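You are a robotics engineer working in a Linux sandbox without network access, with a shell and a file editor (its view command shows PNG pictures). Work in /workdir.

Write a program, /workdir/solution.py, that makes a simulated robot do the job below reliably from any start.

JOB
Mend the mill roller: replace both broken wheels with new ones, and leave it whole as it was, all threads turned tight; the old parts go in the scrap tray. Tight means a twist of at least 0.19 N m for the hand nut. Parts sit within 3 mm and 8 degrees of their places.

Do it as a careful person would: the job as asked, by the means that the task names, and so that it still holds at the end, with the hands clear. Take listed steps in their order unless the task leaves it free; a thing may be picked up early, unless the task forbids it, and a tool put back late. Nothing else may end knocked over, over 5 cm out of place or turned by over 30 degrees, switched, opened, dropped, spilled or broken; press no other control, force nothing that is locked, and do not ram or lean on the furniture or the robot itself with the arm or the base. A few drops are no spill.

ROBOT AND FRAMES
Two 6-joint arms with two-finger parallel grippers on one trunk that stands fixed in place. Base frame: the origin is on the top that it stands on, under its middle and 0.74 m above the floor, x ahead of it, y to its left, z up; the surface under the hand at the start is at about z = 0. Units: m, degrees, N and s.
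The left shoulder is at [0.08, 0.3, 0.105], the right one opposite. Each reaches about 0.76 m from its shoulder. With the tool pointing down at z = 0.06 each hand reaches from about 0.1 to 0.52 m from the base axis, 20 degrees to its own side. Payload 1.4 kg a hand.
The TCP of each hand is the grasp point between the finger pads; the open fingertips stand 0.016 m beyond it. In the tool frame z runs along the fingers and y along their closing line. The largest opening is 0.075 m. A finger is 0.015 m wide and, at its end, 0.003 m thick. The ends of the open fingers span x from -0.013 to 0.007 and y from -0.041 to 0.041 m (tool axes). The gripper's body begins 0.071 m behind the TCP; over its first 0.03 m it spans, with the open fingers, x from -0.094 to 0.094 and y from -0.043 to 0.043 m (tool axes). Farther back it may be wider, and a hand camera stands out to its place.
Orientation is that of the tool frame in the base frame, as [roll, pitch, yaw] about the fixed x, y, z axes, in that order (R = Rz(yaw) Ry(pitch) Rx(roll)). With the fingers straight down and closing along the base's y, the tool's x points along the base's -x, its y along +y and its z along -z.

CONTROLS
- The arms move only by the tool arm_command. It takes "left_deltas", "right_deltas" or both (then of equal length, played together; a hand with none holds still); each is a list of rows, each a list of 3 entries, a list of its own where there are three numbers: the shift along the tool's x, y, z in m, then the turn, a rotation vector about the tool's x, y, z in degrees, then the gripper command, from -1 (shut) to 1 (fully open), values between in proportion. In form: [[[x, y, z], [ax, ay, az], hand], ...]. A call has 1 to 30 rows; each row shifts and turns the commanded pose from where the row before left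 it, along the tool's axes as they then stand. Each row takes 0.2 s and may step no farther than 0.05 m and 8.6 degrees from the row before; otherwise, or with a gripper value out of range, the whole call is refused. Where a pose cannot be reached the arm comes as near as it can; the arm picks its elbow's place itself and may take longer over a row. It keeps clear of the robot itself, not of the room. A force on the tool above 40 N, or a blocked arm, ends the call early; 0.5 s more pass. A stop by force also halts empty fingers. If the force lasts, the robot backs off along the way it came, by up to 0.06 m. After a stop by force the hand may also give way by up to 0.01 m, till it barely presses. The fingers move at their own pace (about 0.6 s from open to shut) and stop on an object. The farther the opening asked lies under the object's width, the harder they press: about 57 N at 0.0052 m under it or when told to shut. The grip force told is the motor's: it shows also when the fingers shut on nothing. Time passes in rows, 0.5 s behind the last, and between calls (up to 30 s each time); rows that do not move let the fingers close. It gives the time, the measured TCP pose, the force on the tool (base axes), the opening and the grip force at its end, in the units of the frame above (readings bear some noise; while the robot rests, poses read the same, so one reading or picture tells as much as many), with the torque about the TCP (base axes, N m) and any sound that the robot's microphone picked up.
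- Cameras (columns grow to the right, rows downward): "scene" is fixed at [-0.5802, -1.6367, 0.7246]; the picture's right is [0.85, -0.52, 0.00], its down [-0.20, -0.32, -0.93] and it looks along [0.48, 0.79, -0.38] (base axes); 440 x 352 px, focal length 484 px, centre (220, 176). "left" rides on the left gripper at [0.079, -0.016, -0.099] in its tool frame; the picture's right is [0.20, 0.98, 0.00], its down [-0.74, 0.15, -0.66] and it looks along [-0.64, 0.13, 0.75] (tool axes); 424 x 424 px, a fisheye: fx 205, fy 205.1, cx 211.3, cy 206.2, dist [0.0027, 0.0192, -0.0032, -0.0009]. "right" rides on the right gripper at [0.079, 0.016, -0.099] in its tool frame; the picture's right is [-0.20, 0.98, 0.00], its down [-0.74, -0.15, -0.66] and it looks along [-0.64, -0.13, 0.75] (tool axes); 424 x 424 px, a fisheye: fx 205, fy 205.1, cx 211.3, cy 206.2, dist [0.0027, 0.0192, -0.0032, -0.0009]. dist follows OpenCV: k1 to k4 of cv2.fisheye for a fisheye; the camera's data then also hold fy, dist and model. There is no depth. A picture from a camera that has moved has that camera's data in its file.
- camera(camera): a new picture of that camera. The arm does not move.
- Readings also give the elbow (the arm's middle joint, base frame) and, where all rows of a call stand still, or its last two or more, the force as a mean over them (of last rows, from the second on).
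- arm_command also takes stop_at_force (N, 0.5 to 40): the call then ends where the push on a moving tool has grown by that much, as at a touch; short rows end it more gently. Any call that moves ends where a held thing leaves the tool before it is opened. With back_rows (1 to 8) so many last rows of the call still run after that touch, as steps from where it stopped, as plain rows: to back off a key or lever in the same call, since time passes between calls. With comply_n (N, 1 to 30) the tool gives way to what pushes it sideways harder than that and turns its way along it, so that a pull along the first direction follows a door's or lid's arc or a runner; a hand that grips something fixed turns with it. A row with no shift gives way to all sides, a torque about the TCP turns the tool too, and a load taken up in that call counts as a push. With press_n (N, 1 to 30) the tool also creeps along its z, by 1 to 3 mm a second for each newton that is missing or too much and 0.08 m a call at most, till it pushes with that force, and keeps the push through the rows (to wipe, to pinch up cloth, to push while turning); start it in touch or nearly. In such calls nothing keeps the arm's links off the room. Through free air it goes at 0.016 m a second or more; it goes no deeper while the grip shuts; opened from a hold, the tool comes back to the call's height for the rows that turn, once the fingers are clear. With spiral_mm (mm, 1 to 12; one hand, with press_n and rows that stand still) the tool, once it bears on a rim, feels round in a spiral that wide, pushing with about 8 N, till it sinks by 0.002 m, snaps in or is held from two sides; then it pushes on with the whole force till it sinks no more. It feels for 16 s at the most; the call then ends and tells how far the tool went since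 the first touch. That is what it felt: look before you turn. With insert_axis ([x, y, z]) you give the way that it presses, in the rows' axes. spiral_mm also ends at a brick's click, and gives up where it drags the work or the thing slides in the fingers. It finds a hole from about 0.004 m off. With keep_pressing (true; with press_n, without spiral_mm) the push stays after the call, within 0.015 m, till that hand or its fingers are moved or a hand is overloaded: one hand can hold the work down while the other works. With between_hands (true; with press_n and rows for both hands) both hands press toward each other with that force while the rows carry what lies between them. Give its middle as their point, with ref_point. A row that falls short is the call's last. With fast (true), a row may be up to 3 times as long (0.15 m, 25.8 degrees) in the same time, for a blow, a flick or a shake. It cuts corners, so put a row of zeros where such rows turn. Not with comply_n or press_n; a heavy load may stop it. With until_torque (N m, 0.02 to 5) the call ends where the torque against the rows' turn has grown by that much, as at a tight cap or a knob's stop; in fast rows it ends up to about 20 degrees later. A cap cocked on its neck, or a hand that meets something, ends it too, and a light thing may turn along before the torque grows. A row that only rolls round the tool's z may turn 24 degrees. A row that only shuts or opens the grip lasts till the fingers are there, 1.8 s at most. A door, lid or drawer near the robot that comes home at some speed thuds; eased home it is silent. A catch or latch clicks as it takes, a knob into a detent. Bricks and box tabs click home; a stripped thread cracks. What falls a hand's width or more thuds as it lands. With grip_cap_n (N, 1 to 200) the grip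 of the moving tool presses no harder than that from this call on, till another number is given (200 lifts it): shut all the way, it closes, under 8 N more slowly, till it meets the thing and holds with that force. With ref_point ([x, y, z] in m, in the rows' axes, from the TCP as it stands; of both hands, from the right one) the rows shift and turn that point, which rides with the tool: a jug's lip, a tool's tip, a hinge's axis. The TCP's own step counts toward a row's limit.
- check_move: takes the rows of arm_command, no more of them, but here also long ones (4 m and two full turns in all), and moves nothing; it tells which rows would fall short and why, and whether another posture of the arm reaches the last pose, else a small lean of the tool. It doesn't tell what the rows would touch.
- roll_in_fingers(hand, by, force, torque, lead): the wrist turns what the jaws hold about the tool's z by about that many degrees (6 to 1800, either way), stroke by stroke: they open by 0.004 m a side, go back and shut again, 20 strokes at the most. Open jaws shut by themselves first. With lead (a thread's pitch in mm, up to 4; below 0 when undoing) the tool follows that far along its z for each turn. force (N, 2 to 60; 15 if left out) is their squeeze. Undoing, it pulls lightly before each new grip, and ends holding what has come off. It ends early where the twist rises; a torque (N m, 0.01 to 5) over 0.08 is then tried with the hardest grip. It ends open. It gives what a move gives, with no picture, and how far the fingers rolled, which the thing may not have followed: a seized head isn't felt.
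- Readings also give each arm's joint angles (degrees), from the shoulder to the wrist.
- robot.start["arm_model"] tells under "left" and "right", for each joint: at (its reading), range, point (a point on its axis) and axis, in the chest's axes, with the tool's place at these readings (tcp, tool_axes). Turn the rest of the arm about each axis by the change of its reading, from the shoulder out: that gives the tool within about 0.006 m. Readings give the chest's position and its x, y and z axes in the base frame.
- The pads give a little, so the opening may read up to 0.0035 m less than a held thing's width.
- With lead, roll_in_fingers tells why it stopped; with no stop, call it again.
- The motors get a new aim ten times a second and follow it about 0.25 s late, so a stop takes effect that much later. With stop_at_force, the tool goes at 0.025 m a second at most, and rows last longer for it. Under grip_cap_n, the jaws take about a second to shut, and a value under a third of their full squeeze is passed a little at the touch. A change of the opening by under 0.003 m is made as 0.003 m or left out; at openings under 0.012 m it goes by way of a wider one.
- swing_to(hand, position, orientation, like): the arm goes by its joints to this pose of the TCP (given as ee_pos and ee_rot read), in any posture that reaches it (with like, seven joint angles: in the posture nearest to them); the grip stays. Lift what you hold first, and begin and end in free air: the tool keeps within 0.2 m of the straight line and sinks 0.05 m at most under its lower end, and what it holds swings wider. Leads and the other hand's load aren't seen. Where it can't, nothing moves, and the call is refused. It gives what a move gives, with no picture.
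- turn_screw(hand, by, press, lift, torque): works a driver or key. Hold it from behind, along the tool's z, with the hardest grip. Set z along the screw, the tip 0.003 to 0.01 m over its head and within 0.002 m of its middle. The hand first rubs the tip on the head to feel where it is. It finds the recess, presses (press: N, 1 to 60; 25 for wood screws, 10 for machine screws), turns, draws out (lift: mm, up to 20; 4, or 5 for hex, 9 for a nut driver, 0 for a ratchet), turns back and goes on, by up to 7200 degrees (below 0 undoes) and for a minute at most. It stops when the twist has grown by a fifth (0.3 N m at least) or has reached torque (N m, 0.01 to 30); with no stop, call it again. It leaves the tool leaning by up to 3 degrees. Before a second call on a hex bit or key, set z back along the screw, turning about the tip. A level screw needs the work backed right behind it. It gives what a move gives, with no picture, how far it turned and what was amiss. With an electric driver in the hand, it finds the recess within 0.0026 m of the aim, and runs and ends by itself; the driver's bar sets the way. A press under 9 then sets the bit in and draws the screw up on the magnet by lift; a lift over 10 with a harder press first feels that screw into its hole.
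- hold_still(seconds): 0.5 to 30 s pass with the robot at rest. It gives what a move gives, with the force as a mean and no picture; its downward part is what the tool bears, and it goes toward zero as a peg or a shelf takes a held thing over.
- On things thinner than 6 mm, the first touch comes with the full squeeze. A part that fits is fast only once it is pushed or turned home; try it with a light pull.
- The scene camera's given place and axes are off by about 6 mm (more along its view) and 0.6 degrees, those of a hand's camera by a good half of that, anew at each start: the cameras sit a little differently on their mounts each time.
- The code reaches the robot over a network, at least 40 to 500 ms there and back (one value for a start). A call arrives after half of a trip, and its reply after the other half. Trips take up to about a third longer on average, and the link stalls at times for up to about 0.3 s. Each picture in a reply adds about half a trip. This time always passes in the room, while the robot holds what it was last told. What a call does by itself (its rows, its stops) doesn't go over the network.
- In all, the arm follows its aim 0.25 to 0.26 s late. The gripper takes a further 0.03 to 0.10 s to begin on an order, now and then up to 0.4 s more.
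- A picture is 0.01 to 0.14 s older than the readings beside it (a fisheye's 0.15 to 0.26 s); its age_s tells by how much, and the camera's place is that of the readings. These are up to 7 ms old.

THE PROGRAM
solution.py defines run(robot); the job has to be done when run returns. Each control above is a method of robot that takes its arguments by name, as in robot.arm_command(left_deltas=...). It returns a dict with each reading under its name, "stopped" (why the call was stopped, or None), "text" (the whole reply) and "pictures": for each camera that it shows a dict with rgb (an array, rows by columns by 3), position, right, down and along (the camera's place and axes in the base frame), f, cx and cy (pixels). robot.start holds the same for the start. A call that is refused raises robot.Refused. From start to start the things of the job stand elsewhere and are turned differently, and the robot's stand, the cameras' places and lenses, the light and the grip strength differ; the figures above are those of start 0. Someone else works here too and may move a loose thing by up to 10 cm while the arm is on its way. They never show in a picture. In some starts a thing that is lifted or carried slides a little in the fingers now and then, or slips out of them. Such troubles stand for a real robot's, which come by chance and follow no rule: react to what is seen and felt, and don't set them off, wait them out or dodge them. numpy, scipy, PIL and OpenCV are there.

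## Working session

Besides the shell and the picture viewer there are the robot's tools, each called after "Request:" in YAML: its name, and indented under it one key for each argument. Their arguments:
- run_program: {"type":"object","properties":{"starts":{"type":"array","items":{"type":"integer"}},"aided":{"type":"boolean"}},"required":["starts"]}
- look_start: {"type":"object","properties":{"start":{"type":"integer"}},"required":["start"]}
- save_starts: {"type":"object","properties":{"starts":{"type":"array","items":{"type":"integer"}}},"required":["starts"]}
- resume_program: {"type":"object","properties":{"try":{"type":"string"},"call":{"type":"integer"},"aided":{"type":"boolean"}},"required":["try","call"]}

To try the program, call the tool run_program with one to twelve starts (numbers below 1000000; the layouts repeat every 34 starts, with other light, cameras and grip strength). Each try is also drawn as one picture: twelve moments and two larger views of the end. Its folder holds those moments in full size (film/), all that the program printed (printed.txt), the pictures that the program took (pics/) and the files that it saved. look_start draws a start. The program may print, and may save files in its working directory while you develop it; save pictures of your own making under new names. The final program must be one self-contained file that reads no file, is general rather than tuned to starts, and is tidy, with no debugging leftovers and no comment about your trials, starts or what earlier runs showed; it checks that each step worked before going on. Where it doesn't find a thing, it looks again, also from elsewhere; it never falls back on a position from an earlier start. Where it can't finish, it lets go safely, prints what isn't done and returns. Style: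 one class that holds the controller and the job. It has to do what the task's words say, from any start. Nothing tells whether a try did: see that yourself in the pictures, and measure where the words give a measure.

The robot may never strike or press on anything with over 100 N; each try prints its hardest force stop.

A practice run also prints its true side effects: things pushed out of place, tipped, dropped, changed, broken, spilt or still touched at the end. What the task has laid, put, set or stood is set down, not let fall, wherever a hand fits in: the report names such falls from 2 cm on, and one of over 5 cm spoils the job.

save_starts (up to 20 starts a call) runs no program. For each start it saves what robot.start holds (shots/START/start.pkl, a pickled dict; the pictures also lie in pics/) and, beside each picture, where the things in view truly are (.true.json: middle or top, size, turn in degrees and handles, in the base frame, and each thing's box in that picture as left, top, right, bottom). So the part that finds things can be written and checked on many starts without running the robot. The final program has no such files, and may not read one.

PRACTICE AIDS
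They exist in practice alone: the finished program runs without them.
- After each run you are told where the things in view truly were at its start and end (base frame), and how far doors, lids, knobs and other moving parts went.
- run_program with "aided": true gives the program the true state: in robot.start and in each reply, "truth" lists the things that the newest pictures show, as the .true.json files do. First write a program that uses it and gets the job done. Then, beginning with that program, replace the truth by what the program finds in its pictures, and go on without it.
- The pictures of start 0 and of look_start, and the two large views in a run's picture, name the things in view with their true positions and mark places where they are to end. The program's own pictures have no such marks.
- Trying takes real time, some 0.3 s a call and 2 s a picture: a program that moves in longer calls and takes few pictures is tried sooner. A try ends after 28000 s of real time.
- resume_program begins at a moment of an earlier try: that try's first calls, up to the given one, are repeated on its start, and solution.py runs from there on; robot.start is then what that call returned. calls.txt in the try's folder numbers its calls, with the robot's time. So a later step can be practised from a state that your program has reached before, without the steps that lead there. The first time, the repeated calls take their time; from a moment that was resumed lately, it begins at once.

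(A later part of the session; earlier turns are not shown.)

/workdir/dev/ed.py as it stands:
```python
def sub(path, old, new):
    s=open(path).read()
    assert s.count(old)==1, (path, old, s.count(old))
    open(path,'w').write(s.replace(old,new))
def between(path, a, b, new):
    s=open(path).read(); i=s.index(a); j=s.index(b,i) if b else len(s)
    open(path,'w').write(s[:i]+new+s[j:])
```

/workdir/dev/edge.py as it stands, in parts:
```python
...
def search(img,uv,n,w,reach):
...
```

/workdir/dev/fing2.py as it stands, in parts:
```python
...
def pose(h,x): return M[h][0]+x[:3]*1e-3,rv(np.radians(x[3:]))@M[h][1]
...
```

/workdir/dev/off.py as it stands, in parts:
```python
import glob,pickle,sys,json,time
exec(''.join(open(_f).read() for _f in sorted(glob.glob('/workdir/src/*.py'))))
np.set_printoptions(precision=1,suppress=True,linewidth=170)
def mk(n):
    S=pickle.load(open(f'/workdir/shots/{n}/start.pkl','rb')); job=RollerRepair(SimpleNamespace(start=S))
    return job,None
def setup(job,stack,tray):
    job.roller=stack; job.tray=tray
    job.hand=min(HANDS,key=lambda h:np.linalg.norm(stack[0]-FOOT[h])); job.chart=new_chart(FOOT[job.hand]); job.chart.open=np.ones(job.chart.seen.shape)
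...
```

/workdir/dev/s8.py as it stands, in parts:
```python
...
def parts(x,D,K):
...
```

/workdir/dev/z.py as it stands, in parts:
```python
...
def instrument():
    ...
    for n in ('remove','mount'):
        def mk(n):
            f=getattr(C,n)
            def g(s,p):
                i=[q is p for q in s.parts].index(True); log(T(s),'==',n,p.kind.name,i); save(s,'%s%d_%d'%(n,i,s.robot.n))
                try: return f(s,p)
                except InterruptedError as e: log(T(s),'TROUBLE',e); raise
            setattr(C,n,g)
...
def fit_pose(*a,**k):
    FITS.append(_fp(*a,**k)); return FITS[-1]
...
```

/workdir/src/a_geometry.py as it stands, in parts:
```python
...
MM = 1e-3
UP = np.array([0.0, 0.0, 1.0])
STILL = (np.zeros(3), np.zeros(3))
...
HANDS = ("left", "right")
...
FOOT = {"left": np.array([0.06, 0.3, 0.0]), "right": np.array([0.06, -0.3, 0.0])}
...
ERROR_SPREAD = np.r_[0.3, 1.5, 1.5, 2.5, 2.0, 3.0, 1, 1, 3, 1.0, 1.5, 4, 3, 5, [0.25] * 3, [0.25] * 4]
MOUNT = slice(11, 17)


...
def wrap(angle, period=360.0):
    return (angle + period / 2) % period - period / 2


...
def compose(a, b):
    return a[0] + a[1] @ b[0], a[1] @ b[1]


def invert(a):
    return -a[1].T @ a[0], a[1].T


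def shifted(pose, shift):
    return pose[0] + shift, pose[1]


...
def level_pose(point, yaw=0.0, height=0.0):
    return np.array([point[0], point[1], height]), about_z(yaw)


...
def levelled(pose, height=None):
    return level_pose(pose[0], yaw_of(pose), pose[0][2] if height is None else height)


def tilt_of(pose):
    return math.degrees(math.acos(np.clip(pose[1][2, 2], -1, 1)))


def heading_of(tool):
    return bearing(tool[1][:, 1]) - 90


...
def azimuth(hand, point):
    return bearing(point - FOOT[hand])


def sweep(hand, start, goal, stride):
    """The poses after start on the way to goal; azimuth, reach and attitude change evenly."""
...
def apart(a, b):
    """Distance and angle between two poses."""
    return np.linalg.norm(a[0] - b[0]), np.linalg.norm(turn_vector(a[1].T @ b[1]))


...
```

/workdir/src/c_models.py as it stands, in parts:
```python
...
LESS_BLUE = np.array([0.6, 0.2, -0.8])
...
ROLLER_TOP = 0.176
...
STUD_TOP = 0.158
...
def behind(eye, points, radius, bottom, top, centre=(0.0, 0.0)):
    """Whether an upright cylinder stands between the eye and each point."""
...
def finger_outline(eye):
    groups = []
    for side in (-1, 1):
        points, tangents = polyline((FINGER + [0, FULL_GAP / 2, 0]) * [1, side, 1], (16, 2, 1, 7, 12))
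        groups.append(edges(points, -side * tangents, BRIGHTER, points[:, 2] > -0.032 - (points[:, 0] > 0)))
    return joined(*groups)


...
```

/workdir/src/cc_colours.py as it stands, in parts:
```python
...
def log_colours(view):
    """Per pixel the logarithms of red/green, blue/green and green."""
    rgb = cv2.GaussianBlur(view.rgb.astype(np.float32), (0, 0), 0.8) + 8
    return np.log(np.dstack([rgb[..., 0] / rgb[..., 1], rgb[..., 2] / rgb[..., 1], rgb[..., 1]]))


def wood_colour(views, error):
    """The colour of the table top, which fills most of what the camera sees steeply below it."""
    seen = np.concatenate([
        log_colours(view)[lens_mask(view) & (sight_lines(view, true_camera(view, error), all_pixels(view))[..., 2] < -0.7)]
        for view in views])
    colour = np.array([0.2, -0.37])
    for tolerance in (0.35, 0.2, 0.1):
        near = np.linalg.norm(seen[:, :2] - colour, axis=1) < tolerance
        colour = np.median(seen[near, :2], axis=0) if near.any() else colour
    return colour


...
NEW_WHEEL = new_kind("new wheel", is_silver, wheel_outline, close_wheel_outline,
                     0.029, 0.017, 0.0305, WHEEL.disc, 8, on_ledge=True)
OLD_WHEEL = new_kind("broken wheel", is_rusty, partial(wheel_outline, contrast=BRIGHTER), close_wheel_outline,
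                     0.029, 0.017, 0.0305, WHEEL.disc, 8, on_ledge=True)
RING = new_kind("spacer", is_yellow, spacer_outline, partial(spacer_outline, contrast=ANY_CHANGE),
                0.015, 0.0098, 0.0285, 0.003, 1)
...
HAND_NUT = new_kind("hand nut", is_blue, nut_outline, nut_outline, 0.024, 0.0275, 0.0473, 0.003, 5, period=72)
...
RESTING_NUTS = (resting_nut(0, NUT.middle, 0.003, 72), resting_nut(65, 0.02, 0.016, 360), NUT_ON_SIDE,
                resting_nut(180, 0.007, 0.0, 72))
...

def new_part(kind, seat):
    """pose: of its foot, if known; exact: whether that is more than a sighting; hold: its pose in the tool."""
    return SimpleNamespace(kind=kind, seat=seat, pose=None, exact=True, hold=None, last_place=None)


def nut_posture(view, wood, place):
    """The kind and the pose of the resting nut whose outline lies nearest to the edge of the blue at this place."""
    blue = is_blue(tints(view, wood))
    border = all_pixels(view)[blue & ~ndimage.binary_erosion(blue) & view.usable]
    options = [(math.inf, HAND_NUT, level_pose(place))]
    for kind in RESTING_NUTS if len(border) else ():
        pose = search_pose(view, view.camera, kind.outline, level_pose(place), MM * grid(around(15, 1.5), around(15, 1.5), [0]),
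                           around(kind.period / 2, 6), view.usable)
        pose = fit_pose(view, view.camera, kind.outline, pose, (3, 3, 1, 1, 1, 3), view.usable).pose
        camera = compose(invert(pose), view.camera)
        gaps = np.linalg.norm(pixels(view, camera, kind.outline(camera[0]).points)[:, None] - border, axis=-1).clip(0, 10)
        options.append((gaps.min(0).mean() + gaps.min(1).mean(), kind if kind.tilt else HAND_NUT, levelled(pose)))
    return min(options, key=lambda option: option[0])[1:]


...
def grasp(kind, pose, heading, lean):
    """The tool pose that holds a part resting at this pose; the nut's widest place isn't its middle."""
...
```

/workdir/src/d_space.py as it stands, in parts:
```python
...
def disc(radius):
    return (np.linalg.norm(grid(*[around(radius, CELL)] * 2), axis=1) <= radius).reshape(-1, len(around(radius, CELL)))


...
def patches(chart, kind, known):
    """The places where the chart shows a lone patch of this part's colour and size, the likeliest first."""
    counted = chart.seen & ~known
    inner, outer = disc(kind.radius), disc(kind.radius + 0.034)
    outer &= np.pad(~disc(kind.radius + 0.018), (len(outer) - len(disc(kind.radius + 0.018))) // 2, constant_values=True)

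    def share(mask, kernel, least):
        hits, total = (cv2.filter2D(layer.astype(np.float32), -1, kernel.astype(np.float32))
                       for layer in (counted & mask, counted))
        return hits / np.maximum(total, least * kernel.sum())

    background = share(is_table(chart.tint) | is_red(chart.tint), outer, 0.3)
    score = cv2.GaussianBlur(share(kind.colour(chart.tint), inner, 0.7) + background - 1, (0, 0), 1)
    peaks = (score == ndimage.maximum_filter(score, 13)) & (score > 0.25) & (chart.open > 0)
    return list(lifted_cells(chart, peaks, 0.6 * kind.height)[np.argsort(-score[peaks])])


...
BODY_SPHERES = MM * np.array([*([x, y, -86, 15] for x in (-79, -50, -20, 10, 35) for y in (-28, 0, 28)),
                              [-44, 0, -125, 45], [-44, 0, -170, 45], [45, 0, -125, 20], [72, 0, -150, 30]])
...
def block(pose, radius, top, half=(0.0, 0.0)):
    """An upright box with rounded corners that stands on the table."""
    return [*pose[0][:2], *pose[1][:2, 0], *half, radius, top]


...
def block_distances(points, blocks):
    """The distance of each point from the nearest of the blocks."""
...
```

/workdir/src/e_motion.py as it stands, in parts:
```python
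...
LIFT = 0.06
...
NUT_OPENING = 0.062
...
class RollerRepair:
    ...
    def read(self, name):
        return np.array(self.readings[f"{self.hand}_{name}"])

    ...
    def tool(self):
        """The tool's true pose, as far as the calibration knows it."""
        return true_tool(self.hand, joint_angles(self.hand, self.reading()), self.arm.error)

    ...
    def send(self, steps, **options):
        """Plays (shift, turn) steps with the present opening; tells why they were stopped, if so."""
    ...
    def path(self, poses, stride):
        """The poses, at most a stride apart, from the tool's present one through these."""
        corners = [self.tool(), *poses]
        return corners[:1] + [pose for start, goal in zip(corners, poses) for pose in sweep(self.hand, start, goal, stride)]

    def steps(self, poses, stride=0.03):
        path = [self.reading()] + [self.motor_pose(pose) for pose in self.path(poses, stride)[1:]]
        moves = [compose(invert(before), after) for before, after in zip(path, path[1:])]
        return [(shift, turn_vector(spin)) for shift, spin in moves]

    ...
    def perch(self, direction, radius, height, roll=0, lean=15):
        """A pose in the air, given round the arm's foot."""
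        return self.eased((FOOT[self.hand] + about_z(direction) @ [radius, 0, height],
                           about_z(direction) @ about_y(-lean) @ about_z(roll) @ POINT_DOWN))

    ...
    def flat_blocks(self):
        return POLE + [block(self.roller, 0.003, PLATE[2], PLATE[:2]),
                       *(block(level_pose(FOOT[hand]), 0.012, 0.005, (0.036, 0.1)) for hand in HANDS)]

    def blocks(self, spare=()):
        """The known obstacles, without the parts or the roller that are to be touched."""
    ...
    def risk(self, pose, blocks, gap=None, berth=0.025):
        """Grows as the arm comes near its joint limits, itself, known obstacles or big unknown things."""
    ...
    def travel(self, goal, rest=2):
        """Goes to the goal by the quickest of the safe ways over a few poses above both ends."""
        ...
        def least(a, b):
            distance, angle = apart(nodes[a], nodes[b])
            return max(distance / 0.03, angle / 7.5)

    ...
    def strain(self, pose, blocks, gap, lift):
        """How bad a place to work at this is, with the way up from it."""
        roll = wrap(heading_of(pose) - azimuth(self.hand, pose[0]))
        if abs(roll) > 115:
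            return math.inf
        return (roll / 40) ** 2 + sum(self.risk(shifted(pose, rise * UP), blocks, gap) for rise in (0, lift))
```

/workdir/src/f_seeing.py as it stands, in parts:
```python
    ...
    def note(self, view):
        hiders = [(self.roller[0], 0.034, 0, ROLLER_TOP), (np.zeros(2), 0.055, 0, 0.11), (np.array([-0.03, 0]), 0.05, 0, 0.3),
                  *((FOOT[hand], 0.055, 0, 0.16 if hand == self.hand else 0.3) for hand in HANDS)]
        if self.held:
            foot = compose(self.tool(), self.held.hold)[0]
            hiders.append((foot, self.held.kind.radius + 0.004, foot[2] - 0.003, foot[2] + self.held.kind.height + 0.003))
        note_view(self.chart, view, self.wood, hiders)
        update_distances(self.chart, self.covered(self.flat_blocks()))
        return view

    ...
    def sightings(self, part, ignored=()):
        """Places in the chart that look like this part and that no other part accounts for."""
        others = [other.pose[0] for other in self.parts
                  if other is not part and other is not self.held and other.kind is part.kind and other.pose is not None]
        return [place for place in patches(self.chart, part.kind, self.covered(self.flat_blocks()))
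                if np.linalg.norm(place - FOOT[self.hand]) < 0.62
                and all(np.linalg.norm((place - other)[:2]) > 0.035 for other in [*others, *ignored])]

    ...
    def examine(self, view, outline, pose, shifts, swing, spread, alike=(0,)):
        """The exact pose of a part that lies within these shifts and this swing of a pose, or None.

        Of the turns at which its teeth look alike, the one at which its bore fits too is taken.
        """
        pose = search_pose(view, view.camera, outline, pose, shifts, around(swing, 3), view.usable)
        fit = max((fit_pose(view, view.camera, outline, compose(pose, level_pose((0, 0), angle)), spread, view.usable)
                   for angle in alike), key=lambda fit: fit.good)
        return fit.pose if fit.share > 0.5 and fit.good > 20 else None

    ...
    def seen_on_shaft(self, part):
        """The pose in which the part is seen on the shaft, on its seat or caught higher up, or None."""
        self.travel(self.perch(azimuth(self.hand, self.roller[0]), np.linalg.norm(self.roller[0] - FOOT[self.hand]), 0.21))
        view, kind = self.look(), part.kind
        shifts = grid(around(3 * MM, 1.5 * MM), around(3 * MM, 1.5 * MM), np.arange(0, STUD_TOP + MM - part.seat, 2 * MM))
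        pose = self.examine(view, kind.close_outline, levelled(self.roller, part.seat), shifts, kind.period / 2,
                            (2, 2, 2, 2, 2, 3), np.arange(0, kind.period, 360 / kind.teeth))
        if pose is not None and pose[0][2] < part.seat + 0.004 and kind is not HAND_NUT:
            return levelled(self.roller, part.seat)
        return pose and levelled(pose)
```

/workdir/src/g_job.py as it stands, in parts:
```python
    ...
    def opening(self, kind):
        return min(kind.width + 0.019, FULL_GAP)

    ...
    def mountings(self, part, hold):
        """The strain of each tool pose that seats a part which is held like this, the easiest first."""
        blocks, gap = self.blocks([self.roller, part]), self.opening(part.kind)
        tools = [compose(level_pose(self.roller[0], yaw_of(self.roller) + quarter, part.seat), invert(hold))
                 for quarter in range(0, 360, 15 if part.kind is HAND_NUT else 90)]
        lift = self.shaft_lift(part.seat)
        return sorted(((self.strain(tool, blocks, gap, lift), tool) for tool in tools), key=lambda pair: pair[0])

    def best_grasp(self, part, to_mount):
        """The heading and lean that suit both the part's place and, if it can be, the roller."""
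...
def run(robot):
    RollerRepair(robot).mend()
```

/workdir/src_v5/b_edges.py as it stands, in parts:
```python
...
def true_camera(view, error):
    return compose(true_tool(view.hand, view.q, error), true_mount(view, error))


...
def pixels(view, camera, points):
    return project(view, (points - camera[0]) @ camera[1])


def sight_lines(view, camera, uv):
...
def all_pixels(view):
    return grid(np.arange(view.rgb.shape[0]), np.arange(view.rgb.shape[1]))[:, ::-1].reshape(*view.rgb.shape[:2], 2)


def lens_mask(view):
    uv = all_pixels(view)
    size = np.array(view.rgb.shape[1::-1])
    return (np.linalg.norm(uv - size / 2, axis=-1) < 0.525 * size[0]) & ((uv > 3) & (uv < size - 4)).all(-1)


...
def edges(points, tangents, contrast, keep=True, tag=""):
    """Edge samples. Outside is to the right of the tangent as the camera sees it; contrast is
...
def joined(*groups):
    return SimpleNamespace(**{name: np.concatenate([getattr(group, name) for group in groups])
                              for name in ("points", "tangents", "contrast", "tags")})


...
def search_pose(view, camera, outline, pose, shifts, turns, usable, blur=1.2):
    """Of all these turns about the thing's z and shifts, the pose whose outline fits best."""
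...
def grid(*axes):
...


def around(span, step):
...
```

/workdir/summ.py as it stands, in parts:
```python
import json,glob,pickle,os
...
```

```bash
cd /workdir && cat > /tmp/o1.py <<'E'
exec(open('/workdir/dev/off.py').read().split("if __name__")[0])
import subprocess,re,ast
for line in subprocess.run(['python3','/workdir/summ.py',*map(str,[*range(34),143,177])],capture_output=True,text=True).stdout.strip().split('\n'):
    n=int(line.split()[0]); m=re.search(r'stack (\[.*?\]) (\S+) .* new (\[.*\]) tray (\[.*?\)\]) leaf .* hop (\[.*\])',line)
    if not m: print(n,'?'); continue
    hop=ast.literal_eval(m[5]); res=[]
    for use in (0,1):
        job,_=mk(n); tr=ast.literal_eval(m[4])[0]; setup(job,level_pose(ast.literal_eval(m[1]),float(m[2])),level_pose(*tr))
        if use and hop: job.hopper=level_pose(*hop[0])
        job.parts=[]
        for p,y in ast.literal_eval(m[3]):
            job.parts.append(new_part(NEW_WHEEL,0.08)); job.parts[-1].pose=level_pose(p,y)
        out=[]
        for p in job.parts:
            try:
                h,l=job.best_grasp(p,True); g=grasp(p.kind,p.pose,h,l); s=job.strain(g,job.blocks([p]),job.opening(p.kind),LIFT)
                ms=job.mountings(p,compose(invert(g),p.pose))[0][0]
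                out.append('r%.2f roll %4.0f lean %3d s %5.1f m %5.1f'%(np.linalg.norm(p.pose[0]-FOOT[job.hand]),wrap(h-azimuth(job.hand,p.pose[0])),l,s,ms))
            except (RuntimeError,InterruptedError) as e: out.append(str(e))
        res.append(' | '.join(out))
    print(n,res[1],'' if res[0]==res[1] else '   <-- was '+res[0],flush=True)
E
python3 /tmp/o1.py
```

```text
0 r0.39 roll   -1 lean  15 s   0.0 m   0.0 | r0.19 roll  -30 lean  15 s   0.6 m   0.1 
1 r0.27 roll  -20 lean  15 s   0.2 m   0.3 | r0.38 roll  -11 lean  15 s   0.1 m   0.2 
2 r0.25 roll    6 lean  15 s   0.7 m   0.6 | r0.39 roll   -4 lean  15 s   0.0 m   0.0 
3 r0.15 roll  -37 lean  10 s   1.6 m   0.8 | r0.31 roll  -11 lean  15 s   0.1 m   0.0 
4 r0.22 roll   -6 lean  15 s   0.0 m   0.2 | r0.41 roll   11 lean  15 s   0.1 m   0.1 
5 r0.38 roll   30 lean  10 s   0.7 m   0.0 | r0.46 roll  -13 lean  15 s   0.1 m   0.2 
6 r0.42 roll    7 lean  15 s   0.0 m   0.0 | r0.31 roll  -15 lean  15 s   0.1 m   0.2 
8 r0.27 roll  -11 lean  15 s   0.4 m   0.3 | r0.36 roll   26 lean  15 s   0.4 m   0.0 
9 r0.16 roll  -43 lean  15 s   1.2 m   0.5 | r0.35 roll   -4 lean  15 s   0.0 m   0.0 
10 r0.27 roll   22 lean  15 s   0.3 m   0.2 | r0.53 roll    9 lean  20 s   0.1 m   0.0 
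11 r0.42 roll   35 lean  25 s   0.9 m   0.4 | r0.42 roll  -10 lean  15 s   0.1 m   0.1 
12 ?
13 r0.32 roll   -7 lean  15 s   0.0 m   0.1 | r0.50 roll  -15 lean  15 s   0.1 m   0.4 
14 r0.32 roll   -3 lean  15 s   0.0 m   0.4 | r0.25 roll   -5 lean  15 s   0.1 m   0.0 
15 r0.25 roll   11 lean  15 s   0.1 m   0.1 | r0.42 roll    9 lean  15 s   0.0 m   0.0 
16 r0.26 roll   13 lean  15 s   0.1 m   0.0 | r0.15 roll  -41 lean  15 s   1.7 m   0.4 
17 r0.39 roll   16 lean  15 s   0.2 m   0.1 | r0.34 roll   17 lean  15 s   0.4 m   0.1 
18 r0.12 roll  -43 lean  10 s  17.6 m   1.0 | r0.34 roll  -11 lean  15 s   0.1 m   0.0 
19 r0.38 roll   18 lean  15 s   0.2 m   0.1 | r0.34 roll   -2 lean  15 s   0.0 m   0.0 
20 r0.44 roll  -11 lean  20 s   0.1 m   0.1    <-- was r0.44 roll   -5 lean  15 s   0.0 m   0.0
21 r0.33 roll   25 lean  15 s   0.4 m   0.2 | r0.38 roll   14 lean  15 s   0.1 m   0.2 
22 r0.32 roll  -24 lean  15 s   0.5 m   0.4 
23 r0.38 roll   -6 lean  15 s   0.0 m   0.0 | r0.34 roll   -4 lean  15 s   0.0 m   0.4 
24 r0.41 roll  -20 lean  15 s   0.3 m   0.2 
25 r0.30 roll  -14 lean  15 s   0.1 m   0.1 | r0.53 roll    1 lean  25 s   0.0 m   0.6 
26 r0.47 roll  -21 lean  15 s   0.3 m   0.3 | r0.16 roll  -38 lean  15 s   1.0 m   0.0 
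27 r0.19 roll  -36 lean  20 s   1.0 m   0.1 | r0.45 roll   -2 lean  15 s   0.0 m   0.0 
28 r0.34 roll  -23 lean  15 s   0.3 m   0.2 | r0.41 roll   -6 lean  15 s   0.0 m   0.1 
29 r0.33 roll    5 lean  15 s   0.0 m   0.0 | r0.45 roll  -17 lean  15 s   0.2 m   0.3 
30 r0.40 roll  -11 lean  15 s   0.1 m   0.0 | r0.42 roll   29 lean  15 s   0.5 m   0.4 
31 r0.30 roll    4 lean  15 s   0.0 m   0.0 | r0.46 roll   14 lean  15 s   0.1 m   0.2 
32 r0.50 roll  -31 lean  15 s   2.7 m   0.0 | r0.20 roll   41 lean  20 s   2.8 m   0.1 
33 r0.33 roll  -28 lean  15 s   0.5 m   0.5 | r0.33 roll    7 lean  15 s   0.0 m   0.0 
143 r0.52 roll  -12 lean  20 s   0.8 m   4.2 | r0.22 roll  -51 lean  15 s   5.5 m   3.8 
177 r0.52 roll  -12 lean  20 s   0.8 m   4.2 | r0.22 roll  -51 lean  15 s   5.5 m   3.7 
```

```bash
cd /workdir && cat > dev/lint.py <<'E'
import ast,re,sys,collections
s=open(sys.argv[1]).read(); t=ast.parse(s)
uses=collections.Counter([n.id for n in ast.walk(t) if isinstance(n,ast.Name) and isinstance(n.ctx,ast.Load)]+[n.attr for n in ast.walk(t) if isinstance(n,ast.Attribute)])
defs=[]
for n in t.body:
    if isinstance(n,(ast.FunctionDef,ast.ClassDef)): defs.append(n.name)
    if isinstance(n,ast.ClassDef): defs+=[m.name for m in n.body if isinstance(m,ast.FunctionDef)]
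    if isinstance(n,ast.Assign): defs+=[x.id for tg in n.targets for x in ast.walk(tg) if isinstance(x,ast.Name)]
    if isinstance(n,(ast.Import,ast.ImportFrom)): defs+=[(a.asname or a.name) for a in n.names]
print('unused:',[d for d in defs if not uses[d]])
print('dups:',[d for d,c in collections.Counter(defs).items() if c>1])
import builtins
for f in [n for n in ast.walk(t) if isinstance(n,ast.FunctionDef)]:
    stores={x.id for x in ast.walk(f) if isinstance(x,ast.Name) and isinstance(x.ctx,ast.Store)}|{a.arg for x in ast.walk(f) if isinstance(x,ast.arguments) for a in x.args+([x.vararg] if x.vararg else [])+([x.kwarg] if x.kwarg else [])}
    loads={x.id for x in ast.walk(f) if isinstance(x,ast.Name) and isinstance(x.ctx,ast.Load)}
    un=stores-loads-{'_','self'}
    if un and 'locals' not in loads: print('unused in',f.name,un)
L=s.split('\n'); print(len(L),'lines; long:',[(i+1,len(l)) for i,l in enumerate(L) if len(l)>120])
for i,l in enumerate(L):
    if l.startswith('# ----') and (L[i-1] or L[i-2] or not L[i-3]): print('blank lines at',i+1)
print([l for l in L if re.search(r'open\(|pickle|start\d|TODO|debug',l)])
E
cat src/*.py > /tmp/final.py; python3 dev/lint.py /tmp/final.py
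```

```text
unused: ['MOUNT', 'tilt_of', '__init__']
dups: []
unused in finger_outline {'eye'}
1766 lines; long: [(190, 122), (433, 122), (519, 129), (590, 123), (645, 130), (662, 121), (676, 128), (680, 122), (836, 121), (1007, 124), (1042, 129), (1071, 124), (1106, 122), (1111, 121), (1144, 121), (1171, 126), (1175, 122), (1195, 125), (1255, 121), (1295, 121), (1314, 123), (1316, 122), (1334, 125), (1554, 122)]
blank lines at 409
[]
```

```bash
cd /workdir && grep -n '.\{121,\}' src/*.py; head -3 src/c_models.py | cat -A | head; tail -2 src/b_edges.py; grep -rn "MOUNT\b" dev/*.py | head -3
```

```text
src/a_geometry.py:190:    length = math.hypot(np.linalg.norm(b[0] - a[0]), math.radians(last - first) * (max(a[0][0], b[0][0]) - FOOT[hand][0]))
src/c_models.py:25:NUT = SimpleNamespace(mean_radius=0.0212, wave=0.00267, lobes=(0.0157, 0.0261), middle=0.0203, stem=0.0117, insert=0.0072)
src/c_models.py:111:    return joined(*(edges(spots, along, LESS_BLUE, keep & ~np.any([behind(eye, 2 * spots - eye, *hider) for hider in hiders], 0))
src/cc_colours.py:14:        log_colours(view)[lens_mask(view) & (sight_lines(view, true_camera(view, error), all_pixels(view))[..., 2] < -0.7)]
src/cc_colours.py:69:    return new_kind("hand nut", is_blue, outline, outline, 0.024, middle + 0.024, 0.0473, grip, 1, period, not grip, tilt, middle)
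src/cc_colours.py:86:PILE = ((HAND_NUT, NUT_SEAT), (DRIVE_GEAR, 0.133), (RING, 0.123), (OLD_WHEEL, 0.1065), (RING, 0.0965), (OLD_WHEEL, 0.08))
src/cc_colours.py:100:        pose = search_pose(view, view.camera, kind.outline, level_pose(place), MM * grid(around(15, 1.5), around(15, 1.5), [0]),
src/cc_colours.py:104:        gaps = np.linalg.norm(pixels(view, camera, kind.outline(camera[0]).points)[:, None] - border, axis=-1).clip(0, 10)
src/d_space.py:57:    outer &= np.pad(~disc(kind.radius + 0.018), (len(outer) - len(disc(kind.radius + 0.018))) // 2, constant_values=True)
src/e_motion.py:86:        return corners[:1] + [pose for start, goal in zip(corners, poses) for pose in sweep(self.hand, start, goal, stride)]
src/e_motion.py:121:        self.send(self.steps(poses) + [STILL] * rows, press_n=force, insert_axis=(way / np.linalg.norm(way)).tolist(), **options)
src/e_motion.py:150:        blocks = self.flat_blocks() + [block(level_pose(FOOT[hand]), *((0.05, 0.145) if hand == self.hand else (0.08, 1.0)))
src/e_motion.py:185:        known = min((block_distances(points, blocks) - radii).min(), (points[:, 2] - radii)[:1 + len(BODY_SPHERES)].min())
src/e_motion.py:190:        barred = any(distance < 0.02 and angle < 12 for distance, angle in (apart(pose, other) for other in self.barred))
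src/e_motion.py:223:                    heapq.heappush(queue, (cost + least(path[-1], index) + least(index, 1), cost, False, path + [index]))
src/f_seeing.py:19:        hiders = [(self.roller[0], 0.034, 0, ROLLER_TOP), (np.zeros(2), 0.055, 0, 0.11), (np.array([-0.03, 0]), 0.05, 0, 0.3),
src/f_seeing.py:23:            hiders.append((foot, self.held.kind.radius + 0.004, foot[2] - 0.003, foot[2] + self.held.kind.height + 0.003))
src/f_seeing.py:43:        self.move(self.perch(azimuth(self.hand, self.tool()[0]), 0.2, 0.32), self.perch(-45 * INWARD[self.hand], 0.28, 0.32))
src/f_seeing.py:103:                  if other is not part and other is not self.held and other.kind is part.kind and other.pose is not None]
src/f_seeing.py:143:        return self.examine(view, kind.outline, pose, shifts, swing, spread, np.arange(0, kind.period, 360 / kind.teeth))
src/f_seeing.py:162:        self.travel(self.perch(azimuth(self.hand, self.roller[0]), np.linalg.norm(self.roller[0] - FOOT[self.hand]), 0.21))
src/f_seeing.py:164:        shifts = grid(around(3 * MM, 1.5 * MM), around(3 * MM, 1.5 * MM), np.arange(0, STUD_TOP + MM - part.seat, 2 * MM))
src/g_job.py:13:        return sorted((cost + self.strain(grasp(kind, pose, heading, lean), blocks, self.opening(kind), lift), heading, lean)
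src/g_job.py:233:        free = [max(self.risk(shifted(pose, lift * UP), blocks, NUT_OPENING) for lift in (0, rise)) < 4 for pose in poses]
# ---------------------------------------------------------------- outlines of the things$
$
BRIGHTER = np.array([0.65, 0.6, 0.3])$
def around(span, step):
    return step * np.arange(-round(span / step), round(span / step) + 1)
dev/x1.py:17:    f=fit_edges([(v,lambda x:true_mount(v,np.r_[np.zeros(11),x]),lambda eye:finger_outline(eye,0.075),lens)],e[MOUNT],ERROR_SPREAD[MOUNT],(3,2,2),np.zeros(6)); e[MOUNT]=f.x
```

```bash
cd /workdir && cat > /tmp/e5.py <<'E'
import sys; sys.path.insert(0,'/workdir/dev')
from ed import *
S='/workdir/src/'
p=S+'a_geometry.py'
sub(p,"MOUNT = slice(11, 17)\n","")
between(p,"def tilt_of","def heading_of","")
sub(p,"""    length = math.hypot(np.linalg.norm(b[0] - a[0]), math.radians(last - first) * (max(a[0][0], b[0][0]) - FOOT[hand][0]))
""","""    arc = math.radians(last - first) * (max(a[0][0], b[0][0]) - FOOT[hand][0])
    length = math.hypot(np.linalg.norm(b[0] - a[0]), arc)
""")
p=S+'c_models.py'
s=open(p).read(); open(p,'w').write('\n\n'+s)
sub(p,"lobes=(0.0157, 0.0261), middle=0.0203, stem","lobes=(0.0157, 0.0261),\n                      middle=0.0203, stem")
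sub(p,"""    return joined(*(edges(spots, along, LESS_BLUE, keep & ~np.any([behind(eye, 2 * spots - eye, *hider) for hider in hiders], 0))
                    for spots, along, keep in lines))
""","""    groups = []
    for spots, along, keep in lines:
        overlapped = np.any([behind(eye, 2 * spots - eye, *hider) for hider in hiders], 0)
        groups.append(edges(spots, along, LESS_BLUE, keep & ~overlapped))
    return joined(*groups)
""")
p=S+'cc_colours.py'
sub(p,"""    seen = np.concatenate([
        log_colours(view)[lens_mask(view) & (sight_lines(view, true_camera(view, error), all_pixels(view))[..., 2] < -0.7)]
        for view in views])
""","""    steep = [sight_lines(view, true_camera(view, error), all_pixels(view))[..., 2] < -0.7 for view in views]
    seen = np.concatenate([log_colours(view)[lens_mask(view) & mask] for view, mask in zip(views, steep)])
""")
sub(p,"0.0473, grip, 1, period, not grip, tilt, middle)","0.0473, grip, 1, period,\n                    on_ledge=grip == 0, tilt=tilt, middle=middle)")
sub(p,"(RING, 0.123), (OLD_WHEEL, 0.1065), (RING","(RING, 0.123), (OLD_WHEEL, 0.1065),\n        (RING")
between(p,"    for kind in RESTING_NUTS if len","    return min(options",'''    shifts = MM * grid(around(15, 1.5), around(15, 1.5), [0])
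    for kind in RESTING_NUTS if len(border) else ():
        turns = around(kind.period / 2, 6)
        pose = search_pose(view, view.camera, kind.outline, level_pose(place), shifts, turns, view.usable)
        pose = fit_pose(view, view.camera, kind.outline, pose, (3, 3, 1, 1, 1, 3), view.usable).pose
        camera = compose(invert(pose), view.camera)
        uv = pixels(view, camera, kind.outline(camera[0]).points)
        gaps = np.linalg.norm(uv[:, None] - border, axis=-1).clip(0, 10)
        options.append((gaps.min(0).mean() + gaps.min(1).mean(), kind if kind.tilt else HAND_NUT, levelled(pose)))
''')
p=S+'d_space.py'
sub(p,"""    inner, outer = disc(kind.radius), disc(kind.radius + 0.034)
    outer &= np.pad(~disc(kind.radius + 0.018), (len(outer) - len(disc(kind.radius + 0.018))) // 2, constant_values=True)
""","""    inner, margin, outer = (disc(kind.radius + more) for more in (0, 0.018, 0.034))
    outer &= ~np.pad(margin, (len(outer) - len(margin)) // 2)
""")
p=S+'e_motion.py'
sub(p,"""        return corners[:1] + [pose for start, goal in zip(corners, poses) for pose in sweep(self.hand, start, goal, stride)]
""","""        return corners[:1] + [pose for ends in zip(corners, poses) for pose in sweep(self.hand, *ends, stride)]
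""")
sub(p,"""        self.send(self.steps(poses) + [STILL] * rows, press_n=force, insert_axis=(way / np.linalg.norm(way)).tolist(), **options)
""","""        axis = (way / np.linalg.norm(way)).tolist()
        self.send(self.steps(poses) + [STILL] * rows, press_n=force, insert_axis=axis, **options)
""")
sub(p,"""        blocks = self.flat_blocks() + [block(level_pose(FOOT[hand]), *((0.05, 0.145) if hand == self.hand else (0.08, 1.0)))
                                       for hand in HANDS]
""","""        blocks = self.flat_blocks()
        blocks += [block(level_pose(FOOT[hand]), *(0.05, 0.145) if hand == self.hand else (0.08, 1.0))
                   for hand in HANDS]
""")
sub(p,"""        known = min((block_distances(points, blocks) - radii).min(), (points[:, 2] - radii)[:1 + len(BODY_SPHERES)].min())
""","""        over_table = (points[:, 2] - radii)[:1 + len(BODY_SPHERES)].min()
        known = min((block_distances(points, blocks) - radii).min(), over_table)
""")
sub(p,"""for distance, angle in (apart(pose, other) for other in self.barred))""","""for distance, angle in map(partial(apart, pose), self.barred))""")
sub(p,"""                    heapq.heappush(queue, (cost + least(path[-1], index) + least(index, 1), cost, False, path + [index]))
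""","""                    bound = cost + least(path[-1], index) + least(index, 1)
                    heapq.heappush(queue, (bound, cost, False, path + [index]))
""")
p=S+'f_seeing.py'
sub(p,"""        hiders = [(self.roller[0], 0.034, 0, ROLLER_TOP), (np.zeros(2), 0.055, 0, 0.11), (np.array([-0.03, 0]), 0.05, 0, 0.3),
""","""        \"\"\"Enters a picture in the chart, except where the roller, the robot or a held part hides the table.\"\"\"
        hiders = [(self.roller[0], 0.034, 0, ROLLER_TOP), (np.zeros(2), 0.055, 0, 0.11),
                  (np.array([-0.03, 0]), 0.05, 0, 0.3),
""")
sub(p,"""            foot = compose(self.tool(), self.held.hold)[0]
            hiders.append((foot, self.held.kind.radius + 0.004, foot[2] - 0.003, foot[2] + self.held.kind.height + 0.003))
""","""            foot, kind = compose(self.tool(), self.held.hold)[0], self.held.kind
            hiders.append((foot, kind.radius + 0.004, foot[2] - 0.003, foot[2] + kind.height + 0.003))
""")
sub(p,"0.2, 0.32), self.perch(-45","0.2, 0.32),\n                  self.perch(-45")
sub(p,"""        others = [other.pose[0] for other in self.parts
                  if other is not part and other is not self.held and other.kind is part.kind and other.pose is not None]
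""","""        others = [other.pose[0] for other in self.parts if other.kind is part.kind and other.pose is not None
                  and other is not part and other is not self.held]
""")
sub(p,"swing, spread, np.arange(0, kind.period, 360 / kind.teeth))","swing, spread, alike_turns(kind))")
sub(p,"(2, 2, 2, 2, 2, 3), np.arange(0, kind.period, 360 / kind.teeth))","(2, 2, 2, 2, 2, 3), alike_turns(kind))")
sub(p,"""        self.travel(self.perch(azimuth(self.hand, self.roller[0]), np.linalg.norm(self.roller[0] - FOOT[self.hand]), 0.21))
""","""        radius = np.linalg.norm(self.roller[0] - FOOT[self.hand])
        self.travel(self.perch(azimuth(self.hand, self.roller[0]), radius, 0.21))
""")
sub(p,"""        shifts = grid(around(3 * MM, 1.5 * MM), around(3 * MM, 1.5 * MM), np.arange(0, STUD_TOP + MM - part.seat, 2 * MM))
""","""        shifts = MM * grid(around(3, 1.5), around(3, 1.5), np.arange(0, (STUD_TOP - part.seat) / MM + 1, 2))
""")
sub(p,'''a swing of a pose, or None.''' if False else '''        """The exact pose of a part that lies within these shifts and this swing of a pose, or None.

        Of the turns at which its teeth look alike, the one at which its bore fits too is taken.
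        """''','''        """The exact pose of a part that lies within these shifts and this swing of a pose, or None.

        Of the turns at which it looks alike, the one at which its bore fits too is taken.
        """''')
p=S+'cc_colours.py'
sub(p,"def new_part(",'''def alike_turns(kind):
    """The turns at which a part's teeth look the same, but its square bore doesn't."""
    return np.arange(0, kind.period, 360 / kind.teeth)


def new_part(''')
p=S+'g_job.py'
sub(p,"""        return sorted((cost + self.strain(grasp(kind, pose, heading, lean), blocks, self.opening(kind), lift), heading, lean)
                      for cost, heading, lean in ways_to_hold""","""        return sorted((cost + self.strain(grasp(kind, pose, *way), blocks, self.opening(kind), lift), *way)
                      for cost, *way in ways_to_hold""")
sub(p,"""        free = [max(self.risk(shifted(pose, lift * UP), blocks, NUT_OPENING) for lift in (0, rise)) < 4 for pose in poses]
""","""        free = [max(self.risk(shifted(pose, lift * UP), blocks, NUT_OPENING) for lift in (0, rise)) < 4
                for pose in poses]
""")
T='''

def tilt_of(pose):
    return math.degrees(math.acos(np.clip(pose[1][2, 2], -1, 1)))
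'''
open('/workdir/dev/harness.py','a').write(T)
sub('/workdir/dev/off.py',"def mk(n):",T+"def mk(n):")
E
python3 /tmp/e5.py; cat src/*.py > /tmp/final.py; python3 dev/lint.py /tmp/final.py; rm -rf src_v6; cp -r src src_v6; ./mk.sh dev/z.py dev/z1.py; python3 /tmp/o1.py | head -3
```

```text
unused: ['__init__']
dups: []
unused in finger_outline {'eye'}
1785 lines; long: []
[]
0 r0.39 roll   -1 lean  15 s   0.0 m   0.0 | r0.19 roll  -30 lean  15 s   0.6 m   0.1 
1 r0.27 roll  -20 lean  15 s   0.2 m   0.3 | r0.38 roll  -11 lean  15 s   0.1 m   0.2 
2 r0.25 roll    6 lean  15 s   0.7 m   0.6 | r0.39 roll   -4 lean  15 s   0.0 m   0.0 Traceback (most recent call last):
  File "/tmp/o1.py", line 21, in <module>
    print(n,res[1],'' if res[0]==res[1] else '   <-- was '+res[0],flush=True)
    ~~~~~^^^^^^^^^^^^^^^^^^^^^^^^^^^^^^^^^^^^^^^^^^^^^^^^^^^^^^^^^^^^^^^^^^^^
BrokenPipeError: [Errno 32] Broken pipe
Exception ignored on flushing sys.stdout:
BrokenPipeError: [Errno 32] Broken pipe
```

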